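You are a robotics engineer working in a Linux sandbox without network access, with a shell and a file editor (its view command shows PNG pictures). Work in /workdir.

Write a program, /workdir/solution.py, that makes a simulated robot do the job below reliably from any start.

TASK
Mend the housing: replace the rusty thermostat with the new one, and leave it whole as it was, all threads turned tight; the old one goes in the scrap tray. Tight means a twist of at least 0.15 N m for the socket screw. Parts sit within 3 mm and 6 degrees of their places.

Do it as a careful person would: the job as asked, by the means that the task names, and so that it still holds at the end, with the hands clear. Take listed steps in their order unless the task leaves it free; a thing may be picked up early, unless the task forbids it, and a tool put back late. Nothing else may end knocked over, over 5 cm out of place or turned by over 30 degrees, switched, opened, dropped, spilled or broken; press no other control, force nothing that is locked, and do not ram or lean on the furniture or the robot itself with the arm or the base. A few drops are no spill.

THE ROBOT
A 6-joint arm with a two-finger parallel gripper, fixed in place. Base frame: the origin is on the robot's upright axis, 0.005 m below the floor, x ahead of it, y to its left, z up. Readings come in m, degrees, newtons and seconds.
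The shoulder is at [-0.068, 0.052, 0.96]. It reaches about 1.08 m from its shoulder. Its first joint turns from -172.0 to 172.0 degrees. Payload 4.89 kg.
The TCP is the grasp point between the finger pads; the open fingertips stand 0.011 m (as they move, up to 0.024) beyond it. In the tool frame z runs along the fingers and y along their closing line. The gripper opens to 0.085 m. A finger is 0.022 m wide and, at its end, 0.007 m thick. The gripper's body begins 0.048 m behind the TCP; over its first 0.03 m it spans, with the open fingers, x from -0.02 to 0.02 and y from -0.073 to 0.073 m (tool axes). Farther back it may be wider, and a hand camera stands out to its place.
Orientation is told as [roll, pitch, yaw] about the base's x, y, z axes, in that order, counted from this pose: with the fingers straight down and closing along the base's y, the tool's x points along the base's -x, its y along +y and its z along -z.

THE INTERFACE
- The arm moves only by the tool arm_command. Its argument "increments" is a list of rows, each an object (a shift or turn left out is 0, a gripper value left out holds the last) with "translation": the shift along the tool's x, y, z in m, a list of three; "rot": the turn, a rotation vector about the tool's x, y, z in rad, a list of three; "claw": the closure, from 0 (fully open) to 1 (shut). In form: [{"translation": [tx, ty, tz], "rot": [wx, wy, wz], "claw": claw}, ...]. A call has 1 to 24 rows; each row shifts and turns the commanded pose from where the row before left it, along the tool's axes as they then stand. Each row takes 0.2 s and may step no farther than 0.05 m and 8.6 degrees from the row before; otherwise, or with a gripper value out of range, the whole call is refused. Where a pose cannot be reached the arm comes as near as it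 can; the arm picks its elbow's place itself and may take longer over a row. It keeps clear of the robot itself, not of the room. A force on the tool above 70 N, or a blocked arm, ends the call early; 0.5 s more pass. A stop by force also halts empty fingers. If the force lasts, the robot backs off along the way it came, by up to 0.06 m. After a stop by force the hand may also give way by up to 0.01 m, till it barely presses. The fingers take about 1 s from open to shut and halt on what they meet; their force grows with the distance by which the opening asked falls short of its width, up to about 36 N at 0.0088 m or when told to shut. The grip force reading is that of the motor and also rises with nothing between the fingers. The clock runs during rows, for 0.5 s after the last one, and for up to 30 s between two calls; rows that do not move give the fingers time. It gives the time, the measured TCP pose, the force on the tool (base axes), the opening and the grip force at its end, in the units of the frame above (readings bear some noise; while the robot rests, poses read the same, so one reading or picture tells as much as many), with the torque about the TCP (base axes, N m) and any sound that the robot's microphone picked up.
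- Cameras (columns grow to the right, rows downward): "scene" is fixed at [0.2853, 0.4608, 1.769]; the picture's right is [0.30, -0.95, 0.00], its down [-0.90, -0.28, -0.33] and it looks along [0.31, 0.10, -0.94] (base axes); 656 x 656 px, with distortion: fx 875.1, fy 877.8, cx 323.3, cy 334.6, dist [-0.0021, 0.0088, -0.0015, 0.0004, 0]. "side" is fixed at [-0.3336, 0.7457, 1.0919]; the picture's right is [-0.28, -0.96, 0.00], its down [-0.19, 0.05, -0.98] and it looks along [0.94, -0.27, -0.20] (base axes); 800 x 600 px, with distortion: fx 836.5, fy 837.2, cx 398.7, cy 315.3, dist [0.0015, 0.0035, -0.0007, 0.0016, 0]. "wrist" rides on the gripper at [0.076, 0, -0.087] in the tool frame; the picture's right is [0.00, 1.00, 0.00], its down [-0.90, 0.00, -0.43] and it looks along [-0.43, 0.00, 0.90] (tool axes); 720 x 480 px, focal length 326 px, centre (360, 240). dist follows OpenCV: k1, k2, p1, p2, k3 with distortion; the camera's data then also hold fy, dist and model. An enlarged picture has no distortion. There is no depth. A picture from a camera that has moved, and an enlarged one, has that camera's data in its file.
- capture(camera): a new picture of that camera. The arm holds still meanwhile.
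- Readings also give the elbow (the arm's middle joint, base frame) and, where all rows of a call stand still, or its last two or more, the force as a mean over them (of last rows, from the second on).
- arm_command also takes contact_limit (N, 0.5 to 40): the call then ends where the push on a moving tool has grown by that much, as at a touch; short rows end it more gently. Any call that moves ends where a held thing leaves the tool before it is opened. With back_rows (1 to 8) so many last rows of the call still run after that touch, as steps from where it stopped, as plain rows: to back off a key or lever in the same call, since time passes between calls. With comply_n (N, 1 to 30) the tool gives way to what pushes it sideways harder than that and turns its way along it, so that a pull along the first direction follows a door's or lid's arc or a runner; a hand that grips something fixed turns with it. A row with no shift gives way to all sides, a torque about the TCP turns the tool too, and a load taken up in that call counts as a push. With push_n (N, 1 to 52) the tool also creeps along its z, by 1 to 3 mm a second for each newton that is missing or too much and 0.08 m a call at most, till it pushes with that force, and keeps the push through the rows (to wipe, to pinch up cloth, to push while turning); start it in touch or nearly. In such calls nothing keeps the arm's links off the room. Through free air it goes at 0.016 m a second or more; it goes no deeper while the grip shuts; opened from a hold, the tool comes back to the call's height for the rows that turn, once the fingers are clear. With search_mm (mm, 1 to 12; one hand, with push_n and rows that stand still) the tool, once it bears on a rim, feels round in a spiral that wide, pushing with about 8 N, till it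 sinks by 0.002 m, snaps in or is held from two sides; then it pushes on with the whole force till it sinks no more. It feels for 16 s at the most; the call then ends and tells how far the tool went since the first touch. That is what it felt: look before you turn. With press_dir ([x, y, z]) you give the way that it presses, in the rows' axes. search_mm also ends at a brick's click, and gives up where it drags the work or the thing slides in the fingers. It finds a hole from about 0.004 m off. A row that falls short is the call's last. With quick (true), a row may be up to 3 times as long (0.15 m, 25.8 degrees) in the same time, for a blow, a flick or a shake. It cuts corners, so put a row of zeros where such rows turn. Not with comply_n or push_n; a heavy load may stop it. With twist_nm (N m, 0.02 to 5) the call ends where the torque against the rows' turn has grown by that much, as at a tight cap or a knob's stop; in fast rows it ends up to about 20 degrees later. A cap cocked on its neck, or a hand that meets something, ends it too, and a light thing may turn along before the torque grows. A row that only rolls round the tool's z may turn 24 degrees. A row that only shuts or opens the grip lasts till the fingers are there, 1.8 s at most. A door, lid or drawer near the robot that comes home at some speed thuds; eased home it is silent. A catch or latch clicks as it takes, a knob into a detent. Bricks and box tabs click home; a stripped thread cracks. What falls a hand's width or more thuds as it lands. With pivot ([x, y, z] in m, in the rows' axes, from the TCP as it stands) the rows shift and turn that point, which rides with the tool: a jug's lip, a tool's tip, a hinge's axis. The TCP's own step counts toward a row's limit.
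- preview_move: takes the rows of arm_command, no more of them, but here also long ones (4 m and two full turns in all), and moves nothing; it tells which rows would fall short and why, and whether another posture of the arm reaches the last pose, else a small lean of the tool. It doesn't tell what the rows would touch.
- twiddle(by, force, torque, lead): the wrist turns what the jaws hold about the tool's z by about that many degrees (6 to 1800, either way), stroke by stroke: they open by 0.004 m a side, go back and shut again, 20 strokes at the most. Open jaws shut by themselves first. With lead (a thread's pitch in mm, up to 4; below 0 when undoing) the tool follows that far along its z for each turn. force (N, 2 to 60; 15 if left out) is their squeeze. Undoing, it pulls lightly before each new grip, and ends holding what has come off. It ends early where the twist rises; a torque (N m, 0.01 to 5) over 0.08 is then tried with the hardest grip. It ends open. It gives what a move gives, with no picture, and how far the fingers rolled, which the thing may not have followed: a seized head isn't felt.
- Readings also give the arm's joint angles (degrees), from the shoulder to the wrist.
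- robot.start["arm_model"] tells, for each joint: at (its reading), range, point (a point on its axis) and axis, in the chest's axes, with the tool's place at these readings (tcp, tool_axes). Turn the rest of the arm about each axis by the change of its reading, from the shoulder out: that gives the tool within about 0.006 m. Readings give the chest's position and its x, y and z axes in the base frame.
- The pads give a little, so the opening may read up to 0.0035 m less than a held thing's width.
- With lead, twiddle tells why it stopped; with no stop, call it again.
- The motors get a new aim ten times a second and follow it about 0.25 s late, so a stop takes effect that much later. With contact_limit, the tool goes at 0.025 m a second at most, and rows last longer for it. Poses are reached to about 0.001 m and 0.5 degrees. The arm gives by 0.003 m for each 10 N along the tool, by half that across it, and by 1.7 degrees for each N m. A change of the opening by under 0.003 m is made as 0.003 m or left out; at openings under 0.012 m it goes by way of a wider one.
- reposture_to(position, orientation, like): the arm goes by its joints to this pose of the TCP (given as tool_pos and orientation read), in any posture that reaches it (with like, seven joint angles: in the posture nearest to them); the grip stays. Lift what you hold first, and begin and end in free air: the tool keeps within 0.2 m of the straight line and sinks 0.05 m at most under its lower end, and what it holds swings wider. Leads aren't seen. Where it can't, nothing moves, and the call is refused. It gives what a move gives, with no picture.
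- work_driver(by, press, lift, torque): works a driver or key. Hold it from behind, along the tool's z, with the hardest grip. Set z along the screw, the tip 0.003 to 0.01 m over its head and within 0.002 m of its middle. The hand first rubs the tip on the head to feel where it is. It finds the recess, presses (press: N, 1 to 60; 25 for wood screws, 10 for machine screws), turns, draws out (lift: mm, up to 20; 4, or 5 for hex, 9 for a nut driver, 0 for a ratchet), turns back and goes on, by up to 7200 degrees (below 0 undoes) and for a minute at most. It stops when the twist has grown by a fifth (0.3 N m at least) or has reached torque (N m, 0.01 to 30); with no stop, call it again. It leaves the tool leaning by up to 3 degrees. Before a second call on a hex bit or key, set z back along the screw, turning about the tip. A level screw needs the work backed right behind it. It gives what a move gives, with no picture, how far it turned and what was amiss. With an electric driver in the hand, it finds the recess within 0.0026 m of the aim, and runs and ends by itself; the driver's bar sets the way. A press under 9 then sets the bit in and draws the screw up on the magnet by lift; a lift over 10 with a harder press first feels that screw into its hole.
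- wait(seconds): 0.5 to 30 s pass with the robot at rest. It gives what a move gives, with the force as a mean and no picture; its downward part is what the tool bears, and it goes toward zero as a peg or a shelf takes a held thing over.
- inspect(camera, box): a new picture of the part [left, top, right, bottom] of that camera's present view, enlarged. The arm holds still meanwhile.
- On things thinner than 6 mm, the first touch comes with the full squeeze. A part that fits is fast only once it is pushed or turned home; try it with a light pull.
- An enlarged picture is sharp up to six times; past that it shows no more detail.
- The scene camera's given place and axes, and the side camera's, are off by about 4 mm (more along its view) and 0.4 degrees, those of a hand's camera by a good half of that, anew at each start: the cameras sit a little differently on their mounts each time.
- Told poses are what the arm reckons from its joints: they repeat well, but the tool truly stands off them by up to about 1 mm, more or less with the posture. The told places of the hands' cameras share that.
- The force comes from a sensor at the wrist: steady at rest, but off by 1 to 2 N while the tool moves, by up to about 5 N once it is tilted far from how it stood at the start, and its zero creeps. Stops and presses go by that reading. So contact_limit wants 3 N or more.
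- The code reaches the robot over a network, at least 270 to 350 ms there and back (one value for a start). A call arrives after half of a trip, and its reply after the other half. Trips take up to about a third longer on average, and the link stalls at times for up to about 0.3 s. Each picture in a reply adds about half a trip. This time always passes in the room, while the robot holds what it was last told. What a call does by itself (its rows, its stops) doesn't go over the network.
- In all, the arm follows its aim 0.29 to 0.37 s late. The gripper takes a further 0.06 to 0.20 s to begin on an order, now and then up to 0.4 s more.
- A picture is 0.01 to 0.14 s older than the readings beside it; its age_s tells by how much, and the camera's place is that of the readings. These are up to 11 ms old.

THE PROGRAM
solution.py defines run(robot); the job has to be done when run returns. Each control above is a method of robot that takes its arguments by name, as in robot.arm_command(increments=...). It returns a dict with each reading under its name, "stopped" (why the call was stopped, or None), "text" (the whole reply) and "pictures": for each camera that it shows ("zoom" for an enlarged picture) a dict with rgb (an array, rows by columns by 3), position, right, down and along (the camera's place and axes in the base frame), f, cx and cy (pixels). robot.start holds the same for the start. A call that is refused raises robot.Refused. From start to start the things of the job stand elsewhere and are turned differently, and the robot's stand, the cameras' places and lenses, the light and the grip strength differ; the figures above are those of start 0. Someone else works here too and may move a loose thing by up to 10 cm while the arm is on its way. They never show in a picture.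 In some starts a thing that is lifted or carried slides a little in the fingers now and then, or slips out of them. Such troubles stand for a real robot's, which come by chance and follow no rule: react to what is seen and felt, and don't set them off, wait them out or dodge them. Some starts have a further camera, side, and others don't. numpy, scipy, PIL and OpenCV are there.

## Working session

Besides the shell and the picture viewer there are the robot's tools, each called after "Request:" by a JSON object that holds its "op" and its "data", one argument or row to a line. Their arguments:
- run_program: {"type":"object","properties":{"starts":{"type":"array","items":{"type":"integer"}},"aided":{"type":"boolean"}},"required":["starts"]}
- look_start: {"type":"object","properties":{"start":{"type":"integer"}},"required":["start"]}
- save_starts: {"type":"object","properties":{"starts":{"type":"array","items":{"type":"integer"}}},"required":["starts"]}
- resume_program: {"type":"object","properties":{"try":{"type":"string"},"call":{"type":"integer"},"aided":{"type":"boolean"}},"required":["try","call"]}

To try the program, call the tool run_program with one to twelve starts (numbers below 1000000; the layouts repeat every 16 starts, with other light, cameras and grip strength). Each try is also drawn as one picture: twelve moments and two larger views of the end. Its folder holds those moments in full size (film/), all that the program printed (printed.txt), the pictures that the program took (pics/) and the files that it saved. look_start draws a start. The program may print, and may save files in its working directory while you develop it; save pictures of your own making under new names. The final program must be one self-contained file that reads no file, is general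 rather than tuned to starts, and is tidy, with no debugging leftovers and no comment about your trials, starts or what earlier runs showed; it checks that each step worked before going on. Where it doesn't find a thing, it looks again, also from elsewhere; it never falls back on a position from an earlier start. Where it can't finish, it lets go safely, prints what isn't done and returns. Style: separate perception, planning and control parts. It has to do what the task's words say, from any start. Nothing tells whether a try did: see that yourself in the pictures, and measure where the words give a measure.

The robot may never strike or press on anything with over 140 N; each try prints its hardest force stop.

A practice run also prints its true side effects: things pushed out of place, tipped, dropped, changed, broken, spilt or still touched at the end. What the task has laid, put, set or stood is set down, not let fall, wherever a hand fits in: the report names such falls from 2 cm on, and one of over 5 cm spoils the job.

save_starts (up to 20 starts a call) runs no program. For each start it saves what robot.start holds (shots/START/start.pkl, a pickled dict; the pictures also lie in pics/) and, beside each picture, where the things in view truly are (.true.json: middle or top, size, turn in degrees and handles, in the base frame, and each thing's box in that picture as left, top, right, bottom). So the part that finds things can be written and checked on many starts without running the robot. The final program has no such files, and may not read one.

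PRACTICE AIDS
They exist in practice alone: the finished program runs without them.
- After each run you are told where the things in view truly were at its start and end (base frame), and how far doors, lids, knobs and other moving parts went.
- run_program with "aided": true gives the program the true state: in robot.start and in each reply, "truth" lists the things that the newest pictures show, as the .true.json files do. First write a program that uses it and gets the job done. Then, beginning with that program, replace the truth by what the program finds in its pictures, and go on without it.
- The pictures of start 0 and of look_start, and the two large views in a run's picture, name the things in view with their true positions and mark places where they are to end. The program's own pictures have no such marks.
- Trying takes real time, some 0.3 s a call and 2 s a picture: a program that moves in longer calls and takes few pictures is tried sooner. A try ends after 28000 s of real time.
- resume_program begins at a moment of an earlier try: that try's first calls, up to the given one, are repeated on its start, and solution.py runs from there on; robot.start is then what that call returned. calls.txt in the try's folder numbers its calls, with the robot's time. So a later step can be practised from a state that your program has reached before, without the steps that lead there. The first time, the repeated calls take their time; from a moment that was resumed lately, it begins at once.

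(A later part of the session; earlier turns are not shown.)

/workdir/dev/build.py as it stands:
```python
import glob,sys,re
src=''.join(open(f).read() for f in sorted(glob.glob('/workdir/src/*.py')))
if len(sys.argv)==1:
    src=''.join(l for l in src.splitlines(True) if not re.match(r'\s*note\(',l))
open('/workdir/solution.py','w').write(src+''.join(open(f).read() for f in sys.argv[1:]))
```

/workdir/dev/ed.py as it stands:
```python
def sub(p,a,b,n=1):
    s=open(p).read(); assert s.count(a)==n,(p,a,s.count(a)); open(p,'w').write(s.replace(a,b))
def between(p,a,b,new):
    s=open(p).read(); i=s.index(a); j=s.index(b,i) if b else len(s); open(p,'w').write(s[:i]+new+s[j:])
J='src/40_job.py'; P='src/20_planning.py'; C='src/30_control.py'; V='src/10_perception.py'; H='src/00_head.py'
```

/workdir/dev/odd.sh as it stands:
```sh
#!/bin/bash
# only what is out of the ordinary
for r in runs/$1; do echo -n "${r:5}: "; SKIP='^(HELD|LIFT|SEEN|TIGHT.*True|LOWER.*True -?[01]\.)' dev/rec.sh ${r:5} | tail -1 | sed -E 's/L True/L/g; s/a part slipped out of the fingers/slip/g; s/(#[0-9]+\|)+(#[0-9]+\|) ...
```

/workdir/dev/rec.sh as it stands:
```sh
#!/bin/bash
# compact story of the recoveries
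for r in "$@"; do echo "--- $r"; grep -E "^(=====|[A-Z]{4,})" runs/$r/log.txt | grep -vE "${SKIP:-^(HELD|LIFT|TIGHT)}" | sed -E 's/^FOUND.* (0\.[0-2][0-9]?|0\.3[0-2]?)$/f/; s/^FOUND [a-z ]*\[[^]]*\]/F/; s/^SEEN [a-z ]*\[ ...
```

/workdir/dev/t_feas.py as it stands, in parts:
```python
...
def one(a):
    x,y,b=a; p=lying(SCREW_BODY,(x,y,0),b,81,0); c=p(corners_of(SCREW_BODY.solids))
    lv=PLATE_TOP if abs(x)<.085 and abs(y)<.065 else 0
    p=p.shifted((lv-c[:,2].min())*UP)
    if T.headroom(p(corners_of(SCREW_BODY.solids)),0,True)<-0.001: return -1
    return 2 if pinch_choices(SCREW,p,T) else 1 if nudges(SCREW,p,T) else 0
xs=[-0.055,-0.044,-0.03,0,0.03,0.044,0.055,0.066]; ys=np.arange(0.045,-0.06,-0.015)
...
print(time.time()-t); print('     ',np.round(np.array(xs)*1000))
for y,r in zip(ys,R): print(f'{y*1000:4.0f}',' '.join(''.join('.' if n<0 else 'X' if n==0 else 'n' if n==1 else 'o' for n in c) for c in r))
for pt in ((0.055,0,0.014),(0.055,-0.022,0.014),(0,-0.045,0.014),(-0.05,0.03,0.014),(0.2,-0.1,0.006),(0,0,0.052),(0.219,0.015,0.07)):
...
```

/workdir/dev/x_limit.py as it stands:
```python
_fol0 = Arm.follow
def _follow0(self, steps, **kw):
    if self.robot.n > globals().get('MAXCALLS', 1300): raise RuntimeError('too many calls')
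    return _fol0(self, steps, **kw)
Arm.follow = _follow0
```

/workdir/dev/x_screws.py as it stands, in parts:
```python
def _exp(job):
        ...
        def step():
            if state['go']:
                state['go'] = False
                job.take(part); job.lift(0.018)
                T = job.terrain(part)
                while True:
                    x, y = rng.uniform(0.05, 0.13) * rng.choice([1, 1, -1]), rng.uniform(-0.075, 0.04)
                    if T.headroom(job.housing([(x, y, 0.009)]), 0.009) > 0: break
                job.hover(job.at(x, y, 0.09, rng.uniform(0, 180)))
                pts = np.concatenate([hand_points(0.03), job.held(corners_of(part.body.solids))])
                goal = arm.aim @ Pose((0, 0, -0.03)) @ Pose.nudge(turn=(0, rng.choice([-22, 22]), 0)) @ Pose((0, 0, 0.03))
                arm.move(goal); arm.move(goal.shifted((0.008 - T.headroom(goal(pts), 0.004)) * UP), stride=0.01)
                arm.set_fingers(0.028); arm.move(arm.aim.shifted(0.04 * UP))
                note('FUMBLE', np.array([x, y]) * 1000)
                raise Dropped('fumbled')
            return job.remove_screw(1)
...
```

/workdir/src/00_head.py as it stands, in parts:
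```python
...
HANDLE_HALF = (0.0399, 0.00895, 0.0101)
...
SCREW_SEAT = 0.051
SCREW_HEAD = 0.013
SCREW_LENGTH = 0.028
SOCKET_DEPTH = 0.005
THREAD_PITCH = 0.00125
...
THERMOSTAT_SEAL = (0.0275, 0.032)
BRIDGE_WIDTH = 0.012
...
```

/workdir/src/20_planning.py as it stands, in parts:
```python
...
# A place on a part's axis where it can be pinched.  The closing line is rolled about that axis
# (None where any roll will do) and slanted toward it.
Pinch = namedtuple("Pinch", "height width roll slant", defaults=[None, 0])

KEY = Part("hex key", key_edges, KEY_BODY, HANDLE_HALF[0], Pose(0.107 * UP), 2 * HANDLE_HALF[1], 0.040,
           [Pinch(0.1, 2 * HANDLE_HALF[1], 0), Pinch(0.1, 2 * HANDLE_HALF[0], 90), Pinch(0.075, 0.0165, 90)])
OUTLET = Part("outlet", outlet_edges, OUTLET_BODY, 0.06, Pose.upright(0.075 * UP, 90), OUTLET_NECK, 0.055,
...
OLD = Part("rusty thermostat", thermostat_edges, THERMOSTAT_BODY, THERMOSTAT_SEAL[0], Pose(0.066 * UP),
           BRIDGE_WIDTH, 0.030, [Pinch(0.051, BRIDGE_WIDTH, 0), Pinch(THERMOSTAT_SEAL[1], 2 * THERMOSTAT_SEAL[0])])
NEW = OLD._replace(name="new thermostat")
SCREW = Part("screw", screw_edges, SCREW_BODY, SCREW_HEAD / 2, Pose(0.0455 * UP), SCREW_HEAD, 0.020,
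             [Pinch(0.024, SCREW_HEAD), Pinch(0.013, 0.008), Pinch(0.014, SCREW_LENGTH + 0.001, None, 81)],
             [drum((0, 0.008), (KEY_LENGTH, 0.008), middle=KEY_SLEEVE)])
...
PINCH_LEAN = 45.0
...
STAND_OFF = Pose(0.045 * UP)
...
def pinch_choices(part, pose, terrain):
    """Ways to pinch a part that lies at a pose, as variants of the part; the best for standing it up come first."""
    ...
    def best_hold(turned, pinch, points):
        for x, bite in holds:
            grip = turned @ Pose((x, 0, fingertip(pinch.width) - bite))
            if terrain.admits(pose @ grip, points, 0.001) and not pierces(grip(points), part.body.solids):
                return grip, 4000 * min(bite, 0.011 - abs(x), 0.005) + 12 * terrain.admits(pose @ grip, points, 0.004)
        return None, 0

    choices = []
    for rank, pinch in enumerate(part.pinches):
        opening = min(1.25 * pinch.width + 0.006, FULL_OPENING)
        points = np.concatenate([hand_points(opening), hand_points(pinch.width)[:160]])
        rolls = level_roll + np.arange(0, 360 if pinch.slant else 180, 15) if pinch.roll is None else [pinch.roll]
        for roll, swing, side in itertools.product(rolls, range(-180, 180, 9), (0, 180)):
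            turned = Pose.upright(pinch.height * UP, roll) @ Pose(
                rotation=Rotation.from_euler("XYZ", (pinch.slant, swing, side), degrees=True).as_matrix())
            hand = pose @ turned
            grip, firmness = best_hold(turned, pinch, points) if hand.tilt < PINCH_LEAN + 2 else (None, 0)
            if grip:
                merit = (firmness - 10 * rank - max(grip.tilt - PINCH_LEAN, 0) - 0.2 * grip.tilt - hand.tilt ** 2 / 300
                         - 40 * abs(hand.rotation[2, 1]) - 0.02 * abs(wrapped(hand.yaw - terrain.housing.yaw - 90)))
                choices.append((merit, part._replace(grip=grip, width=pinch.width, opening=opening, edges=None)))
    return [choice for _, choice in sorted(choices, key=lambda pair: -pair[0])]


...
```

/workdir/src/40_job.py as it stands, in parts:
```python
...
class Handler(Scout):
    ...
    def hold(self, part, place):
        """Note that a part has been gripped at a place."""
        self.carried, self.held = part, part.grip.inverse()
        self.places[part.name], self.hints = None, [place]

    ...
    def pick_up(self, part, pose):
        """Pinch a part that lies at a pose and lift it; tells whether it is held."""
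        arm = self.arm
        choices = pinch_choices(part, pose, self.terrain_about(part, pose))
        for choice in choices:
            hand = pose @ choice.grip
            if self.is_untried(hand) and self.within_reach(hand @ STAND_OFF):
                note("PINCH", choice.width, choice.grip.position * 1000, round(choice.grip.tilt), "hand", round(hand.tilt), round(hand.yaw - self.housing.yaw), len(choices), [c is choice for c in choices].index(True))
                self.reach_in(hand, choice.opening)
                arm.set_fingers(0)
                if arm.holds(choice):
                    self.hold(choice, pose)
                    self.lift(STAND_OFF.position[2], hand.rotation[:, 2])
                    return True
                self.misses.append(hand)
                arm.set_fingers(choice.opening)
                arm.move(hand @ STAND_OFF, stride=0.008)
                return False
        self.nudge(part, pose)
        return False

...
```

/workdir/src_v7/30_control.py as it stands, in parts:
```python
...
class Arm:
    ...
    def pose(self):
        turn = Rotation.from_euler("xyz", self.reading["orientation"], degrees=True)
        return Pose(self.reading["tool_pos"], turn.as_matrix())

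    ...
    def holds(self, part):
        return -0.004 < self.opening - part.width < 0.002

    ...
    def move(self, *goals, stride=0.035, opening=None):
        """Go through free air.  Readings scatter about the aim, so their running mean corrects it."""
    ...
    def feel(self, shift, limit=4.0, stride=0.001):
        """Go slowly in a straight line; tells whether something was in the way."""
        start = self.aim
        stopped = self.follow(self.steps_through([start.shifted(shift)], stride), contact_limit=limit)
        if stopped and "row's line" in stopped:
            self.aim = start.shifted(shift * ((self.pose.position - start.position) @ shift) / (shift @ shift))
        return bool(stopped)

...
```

```bash
cd /workdir && python3 - <<'EOF'
exec(open('dev/ed.py').read())
sub(H,"SCREW_HEAD = 0.013\n","SCREW_HEAD = 0.013\nSCREW_SHANK = 0.008\n")
sub(P,'''(None where any roll will do) and slanted toward it.
Pinch = namedtuple("Pinch", "height width roll slant", defaults=[None, 0])''','''(None where any roll will do) and slanted toward it.  The less sure a pinch, the higher its toll.
Pinch = namedtuple("Pinch", "height width roll slant toll", defaults=[None, 0, 0])''')
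sub(P,"[Pinch(0.1, 2 * HANDLE_HALF[1], 0), Pinch(0.1, 2 * HANDLE_HALF[0], 90), Pinch(0.075, 0.0165, 90)])",
"[Pinch(0.1, 2 * HANDLE_HALF[1], roll=0), Pinch(0.1, 2 * HANDLE_HALF[0], roll=90, toll=10),\n            Pinch(0.075, 0.0165, roll=90, toll=20)])")
sub(P,"BRIDGE_WIDTH, 0.030, [Pinch(0.051, BRIDGE_WIDTH, 0), Pinch(THERMOSTAT_SEAL[1], 2 * THERMOSTAT_SEAL[0])])",
"BRIDGE_WIDTH, 0.030,\n           [Pinch(0.051, BRIDGE_WIDTH, roll=0), Pinch(THERMOSTAT_SEAL[1], 2 * THERMOSTAT_SEAL[0], toll=10)])")
sub(P,"[Pinch(0.024, SCREW_HEAD), Pinch(0.013, 0.008), Pinch(0.014, SCREW_LENGTH + 0.001, None, 81)],",
"[Pinch(0.024, SCREW_HEAD), Pinch(0.014, SCREW_LENGTH + 0.001, slant=81, toll=20),\n              Pinch(0.006, SCREW_SHANK, toll=100)],")
sub(P,"for rank, pinch in enumerate(part.pinches):","for pinch in part.pinches:")
sub(P,'''                merit = (firmness - 10 * rank - max(grip.tilt - PINCH_LEAN, 0) - 0.2 * grip.tilt - hand.tilt ** 2 / 300
''','''                merit = (firmness - pinch.toll - max(grip.tilt - PINCH_LEAN, 0) - 0.2 * grip.tilt - hand.tilt ** 2 / 300
''')
sub(J,'''        """Pinch a part that lies at a pose and lift it; tells whether it is held."""
''','''        """Pinch a part that lies at a pose and lift it; tells whether it is held.

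        A shank gives too little hold for lifting; a screw is only drawn into the open by it.
        """
''')
sub(J,'''                if arm.holds(choice):
                    self.hold(choice, pose)
''','''                if arm.holds(choice) and choice.width == SCREW_SHANK:
                    arm.feel(-0.026 * pose.rotation[:, 2] * (1, 1, 0), limit=8, stride=0.002)
                elif arm.holds(choice):
                    self.hold(choice, pose)
''')
sub(J,"                arm.move(hand @ STAND_OFF, stride=0.008)\n","                arm.move(arm.aim @ STAND_OFF, stride=0.008)\n")
sub('dev/t_feas.py',"    return 2 if pinch_choices(SCREW,p,T) else","    c=pinch_choices(SCREW,p,T)\n    return (3 if c[0].width==SCREW_SHANK else 2) if c else")
sub('dev/t_feas.py',"'n' if n==1 else 'o'","'n' if n==1 else 'd' if n==3 else 'o'")
EOF
python3 dev/t_feas.py | head -9
sed -e 's/x, y = rng.uniform(0.05, 0.13) \* rng.choice(\[1, 1, -1\]), rng.uniform(-0.075, 0.04)/x, y = rng.uniform(0.03, 0.075) * rng.choice([1, 1, -1]), rng.uniform(-0.06, 0.04)/' dev/x_screws.py > dev/x_screws2.py; python3 dev/build.py dev/hook.py dev/x_screws2.py dev/x_limit.py
```

```text
131.82295846939087
      [-55. -44. -30.   0.  30.  44.  55.  66.]
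  45 .oo.oo nooond .nn.nX ...... .on.XX oonnon ..o..o ......
  30 noooon noooon .X..n. ...... ...... nonndn ooonoo oooooo
  15 nooooo .nn.nn ...... ...... ...... .on..n ooondo ooodoo
   0 nnoooo ..n.nn ...... ...... ...... .nn..n ooonno oooooo
 -15 ndoooo ..n.on ...... ...... ...... .nn.Xn oonnon ooodoo
 -30 nonoon .Xnonn ...... ...... ...... nnn..n onnnoo oooooo
 -45 ..o..o ..n.n. ...... ...... ...... .on..n .oo.od .o.o..
```

Request:
{"op": "run_program", "data": {
  "starts": [10,4,15,3],
  "aided": true
}}

```text
start 10: the program ran to its end; ended at 989 s after 654 calls; force stops 0; side effects: none; picture: runs/057_start10/film.png
truly, at the start (base frame, m): new thermostat middle [0.521, 0.447, 0.772], turned 52.0 degrees; water outlet middle [0.474, 0.633, 0.837], turned -41.0 degrees; socket screw middle [0.438, 0.665, 0.808], turned -41.0 degrees; socket screw middle [0.51, 0.602, 0.808], turned -41.0 degrees; rusty thermostat middle [0.474, 0.633, 0.796], turned -41.0 degrees; scrap top [0.293, 0.691, 0.747], turned -12.0 degrees; hex key middle [0.649, 0.501, 0.816], turned -41.0 degrees
truly, at the end (base frame, m): new thermostat middle [0.521, 0.447, 0.772], turned 52.0 degrees; water outlet middle [0.474, 0.634, 0.837], turned -41.0 degrees; socket screw middle [0.438, 0.665, 0.808], turned -41.0 degrees; socket screw middle [0.504, 0.608, 0.757], turned -17.0 degrees; scrap top [0.293, 0.691, 0.747], turned -12.0 degrees; hex key middle [0.649, 0.501, 0.816], turned 49.0 degrees; scrap tray middle [0.293, 0.691, 0.761], turned -12.0 degrees; leaflet middle [0.655, 0.786, 0.876], turned -32.0 degrees
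Stopped: the right screw could not be found and stood up.  Not done: exp.

start 4: the program ran to its end; ended at 1417 s after 831 calls; force stops 0; side effects: none; picture: runs/057_start4/film.png
truly, at the start (base frame, m): new thermostat middle [0.495, 0.503, 0.773], turned 59.0 degrees; water outlet middle [0.533, 0.608, 0.839], turned -46.0 degrees; socket screw middle [0.5, 0.643, 0.81], turned -46.0 degrees; socket screw middle [0.566, 0.573, 0.81], turned -46.0 degrees; rusty thermostat middle [0.533, 0.608, 0.798], turned -46.0 degrees; scrap top [0.339, 0.745, 0.749], turned -79.0 degrees
truly, at the end (base frame, m): new thermostat middle [0.495, 0.503, 0.773], turned 59.0 degrees; water outlet middle [0.533, 0.608, 0.839], turned -46.0 degrees; socket screw middle [0.5, 0.643, 0.81], turned -46.0 degrees; socket screw middle [0.634, 0.372, 0.759], turned -104.0 degrees; rusty thermostat middle [0.533, 0.608, 0.798], turned -46.0 degrees; scrap top [0.339, 0.745, 0.749], turned -79.0 degrees; hex key middle [0.694, 0.459, 0.818], turned 9.0 degrees; scrap tray middle [0.339, 0.745, 0.762], turned -79.0 degrees; leaflet middle [0.634, 0.88, 0.878], turned -33.0 degrees
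ok Stopped: the hand did not get to where it was sent.  Not done: exp.

start 15: the program crashed; ended at 1773 s after 1303 calls; force stops 0; side effects: none; picture: runs/057_start15/film.png
truly, at the start (base frame, m): new thermostat middle [0.506, 0.451, 0.761], turned -140.0 degrees; water outlet middle [0.478, 0.663, 0.827], turned -47.0 degrees; socket screw middle [0.445, 0.698, 0.798], turned -47.0 degrees; socket screw middle [0.511, 0.628, 0.798], turned -47.0 degrees; rusty thermostat middle [0.478, 0.663, 0.785], turned -47.0 degrees; scrap top [0.267, 0.753, 0.737], turned -77.0 degrees; hex key middle [0.639, 0.515, 0.806], turned -47.0 degrees
truly, at the end (base frame, m): new thermostat middle [0.506, 0.451, 0.761], turned -140.0 degrees; water outlet middle [0.478, 0.663, 0.827], turned -47.0 degrees; socket screw middle [0.445, 0.698, 0.798], turned -47.0 degrees; socket screw middle [0.534, 0.669, 0.746], turned -153.0 degrees; scrap top [0.267, 0.753, 0.737], turned -77.0 degrees; scrap tray middle [0.267, 0.753, 0.75], turned -77.0 degrees; leaflet middle [0.699, 0.837, 0.865], turned -67.0 degrees
ok ok ok Traceback (most recent call last):
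  File "<frozen runpy>", line 203, in _run_module_as_main
  File "<frozen runpy>", line 88, in _run_code
  File "solution.py", line 2013, in run
    _run(_Proxy(robot))
    ~~~~^^^^^^^^^^^^^^^
  File "solution.py", line 1929, in run
    step()
    ~~~~^^
  File "solution.py", line 2040, in <lambda>
    Job.plan = lambda self: [('exp', lambda: _exp(self))]
                                             ~~~~^^^^^^
  File "solution.py", line 2038, in _exp
    job.persist(step)
    ~~~~~~~~~~~^^^^^^
  File "solution.py", line 1735, in persist
    if step():
       ~~~~^^
  File "solution.py", line 2037, in step
    return job.remove_screw(1)
           ~~~~~~~~~~~~~~~~^^^
  File "solution.py", line 1838, in remove_screw
    if not self.is_in_thread(side, self.place_of(SCREWS[side])):
                                   ~~~~~~~~~~~~~^^^^^^^^^^^^^^
  File "solution.py", line 1705, in place_of
    self.places[part.name] = self.places[part.name] or self.locate(part)
                                                       ~~~~~~~~~~~^^^^^^
  File "solution.py", line 1690, in locate
    pose = self.raised(pose, 0) if pose else self.search(part, views, VIEW_SIDES[::(-1) ** setbacks])
                                             ~~~~~~~~~~~^^^^^^^^^^^^^^^^^^^^^^^^^^^^^^^^^^^^^^^^^^^^^
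  File "solution.py", line 1432, in search
    fit = find_body(self.close_views(part, point, sides), part.body, point, levels)
                    ~~~~~~~~~~~~~~~~^^^^^^^^^^^^^^^^^^^^
  File "solution.py", line 1411, in close_views
    self.go_to_look(goal)
    ~~~~~~~~~~~~~~~^^^^^^
  File "solution.py", line 1303, in go_to_look
    self.arm.move(self.overhead(goal), opening=FULL_OPENING)
    ~~~~~~~~~~~~~^^^^^^^^^^^^^^^^^^^^^^^^^^^^^^^^^^^^^^^^^^^
  File "solution.py", line 1143, in move
    stopped = self.follow(self.steps_through(route, stride, opening))
  File "solution.py", line 2043, in _follow0
    if self.robot.n > globals().get('MAXCALLS', 1300): raise RuntimeError('too many calls')
                                                       ^^^^^^^^^^^^^^^^^^^^^^^^^^^^^^^^^^^^
RuntimeError: too many calls

start 3: the program ran to its end; ended at 1708 s after 1098 calls; force stops 0; side effects: none; picture: runs/057_start3/film.png
truly, at the start (base frame, m): new thermostat middle [0.545, 0.538, 0.763], turned -20.0 degrees; water outlet middle [0.561, 0.647, 0.829], turned -46.0 degrees; socket screw middle [0.528, 0.681, 0.8], turned -46.0 degrees; socket screw middle [0.594, 0.612, 0.8], turned -46.0 degrees; scrap top [0.387, 0.727, 0.739], turned -24.0 degrees
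truly, at the end (base frame, m): new thermostat middle [0.545, 0.538, 0.763], turned -20.0 degrees; water outlet middle [0.561, 0.647, 0.829], turned -46.0 degrees; socket screw middle [0.528, 0.681, 0.8], turned -45.0 degrees; socket screw middle [0.57, 0.699, 0.748], turned 46.0 degrees; scrap top [0.387, 0.727, 0.739], turned -24.0 degrees; hex key middle [0.725, 0.499, 0.808], turned 45.0 degrees; scrap tray middle [0.387, 0.727, 0.752], turned -24.0 degrees; leaflet middle [0.65, 0.892, 0.868], turned -63.0 degrees
ok ok Stopped: the right screw could not be found and stood up.  Not done: exp.
```

```bash
cd /workdir && W=1500 dev/odd.sh '057_*'
```

```text
057_start10: #20|FUMBLE [64 16]|TROUBLE fumbled|f|F [40 -7 13] 81 0.53|NUDGE [-0. 16. 0.] 22 -45|F [183 39 -2] 39 0.33|F [38 0 13] 81 0.46|NUDGE [-0. 16. 0.] 44 -45|f|F [39 0 13] 81 0.39|f|f|f|f|f|f|f|f|F [182 39 -1] 42 0.34|F [39 0 13] 81 0.5|f|F [38 0 13] 81 0.48|f|F [38 0 13] 81 0.46|f|F [39 0 13] 81 0.48|
057_start15: #20|FUMBLE [50 -59]|TROUBLE fumbled|F [38 -74 5] 81 0.5|NUDGE [-14. -24.25 0. ] 0 105|F [32 -79 5] 81 0.49|PINCH 0.029 85 hand 10 101 28 0|F [18 -129 5] 81 0.49|PINCH 0.013 45 hand 36 102 175 0|F [17 -130 14 ] 0 0.84|#21|FUMBLE [45 -41]|TROUBLE fumbled|F [15 -101 5] 81 0.53|PINCH 0.029 81 hand 0 132 106 0|F [8 -130 5] 81 0.45|PINCH 0.013 45 hand 36 105 175 0|F [9 -129 14 ] 0 0.75|#22|FUMBLE [73 -27]|TROUBLE fumbled|F [73 -5 13] 81 0.58|PINCH 0.029 81 hand 9 186 35 0|F [-19 -129 5] 81 0.42|F [181 42 13] 145 0.34|f|F [-19 -129 5] 81 0.44|PINCH 0.013 45 hand 36 108 172 0|F [-21 -129 14 ] 0 0.81|#23|FUMBLE [59 21]|TROUBLE fumbled|f|f|f|f|f|f|f|f|f|f|f|f|f|f|f|f|f|
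057_start3: #20|FUMBLE [-63 -37]|TROUBLE fumbled|F [-41 -95 5] 81 0.53|PINCH 0.013 81 hand 0 97 98 0|F [-19 -129 5] 81 0.49|PINCH 0.013 45 hand 36 193 140 0|F [-39 -128 14 ] 0 0.83|L 13.3|EASED -0.4|#21|FUMBLE [65 -30]|TROUBLE fumbled|F [72 -22 13] 81 0.75|PINCH 0.029 81 hand 9 111 92 0|F [159 -99 5] 81 0.55|PINCH 0.013 45 hand 36 88 123 0|TROUBLE slip|F [227 -169 5] 81 0.54|PINCH 0.013 45 hand 36 90 192 0|F [250 -90 14 ] 0 0.83|#22|FUMBLE [-39 38]|TROUBLE fumbled|f|f|f|f|f|f|f|f|f|f|f|f|F [182 40 -2] 40 0.33|f|f|f|f|f|f|f|f|f|f|f|f|f|f|f|f|f|f|f|f|
057_start4: #20|FUMBLE [57 -35]|TROUBLE fumbled|F [68 -32 13] 81 0.6|PINCH 0.013 81 hand 15 94 6 0|F [180 -99 5] 81 0.51|PINCH 0.013 45 hand 36 177 110 0|F [219 -89 14 ] 0 0.86|#21|FUMBLE [63 37]|TROUBLE fumbled|f|f|f|F [73 36 13] 81 0.66|PINCH 0.013 45 hand 36 2 23 0|TROUBLE the hand did not get to where it was sent|f|f|F [73 36 13] 81 0.62|PINCH 0.013 45 hand 36 2 23 0|TROUBLE the hand did not get to where it was sent|f|f|F [73 36 13] 81 0.66|PINCH 0.013 45 hand 36 2 23 0|TROUBLE the hand did not get to where it was sent|f|f|F [73 36 13] 81 0.64|PINCH 0.013 45 hand 36 2 23 0|f|f|F [72 36 13] 81 0.61|PINCH 0.013 63 hand 18 2 24 2|F [169 -78 5] 81 0.54|PINCH 0.013 90 hand 9 88 79 0|F [179 -102 5] 81 0.51|PINCH 0.013 45 hand 36 175 122 0|F [220 -89 14 ] 0 0.84|TROUBLE the hand did not get to where it was sent|
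```

```bash
cd /workdir; grep -v preview runs/057_start4/log.txt | grep -B7 'TROUBLE the hand' | sed -E 's/ +/ /g; s/ g=[0-9.]*//' | cut -c1-190 | sed -n '1,8p;27,40p'; grep -n 'hex key' runs/057_start4/log.txt | tail -4 | cut -c1-120
```

```text
FOUND right screw [78. 36. 16.] [73.53 36.62 13.95] 81 0.66
PINCH 0.013 [-17.32 -0.21 35.66] 45 hand 36 2 23 0
371 t=693.7 arm [24] p=[119.06 38.06 174.98] y=1.8 tl=0.2 F=[ 0.21 0.08 -1.4 ] T=[ 0.01 0.01 -0.01] w=22.0 
372 t=696.0 arm [6] p=[117.48 39.44 77.38] y=2.3 tl=33.7 F=[-5.89 1.07 13. ] T=[-0.25 -1.52 0.03] w=22.0 
 * hex key [219.82 16.34 72.98] yaw 86 tilt 3 [ 15.98 129.98]
373 t=697.3 arm [1] p=[117.26 39.79 76.18] y=1.5 tl=33.5 F=[-10.95 2.87 23.3 ] T=[-0.52 -2.83 0.13] w=22.0 
 * hex key [220.55 15.65 72.98] yaw 86 tilt 3 [ 16.98 128.98]
TROUBLE the hand did not get to where it was sent
--
 * socket screw [219.98 -89.04 27.98] yaw -27 tilt 0 [13.98 41.98]
814 t=1390.5 arm [15] p=[169.05 12.91 80.08] y=-0.7 tl=1.3 F=[-20.09 -9.7 -3.3 ] T=[ 0.49 -0.79 -0.32] w=12.8 
 * socket screw [168.95 13.82 48.98] yaw -135 tilt 2 [34.98 62.98]
 * hex key [220.52 17.06 72.98] yaw 29 tilt 3 [ 15.98 129.98]
815 t=1391.7 arm [1] p=[168.68 13.25 80.08] y=-0.2 tl=1.2 F=[-41.32 -18.86 -3.5 ] T=[ 1. -1.68 -0.64] w=12.8 
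 * socket screw [168.26 13.1 48.98] yaw -134 tilt 1 [34.98 63.98]
 * hex key [220.52 17.06 72.98] yaw 28 tilt 3 [ 15.98 129.98]
TROUBLE the hand did not get to where it was sent
994:      * hex key [220.52  17.06  72.98] yaw 29 tilt 3 [ 15.98 129.98]
997:      * hex key [220.52  17.06  72.98] yaw 28 tilt 3 [ 15.98 129.98]
1001:      * hex key [220.52  17.06  72.98] yaw 29 tilt 3 [ 15.98 129.98]
1008:      * hex key [218.47  13.48  72.98] yaw 55 tilt 3 [ 16.98 129.98]
```

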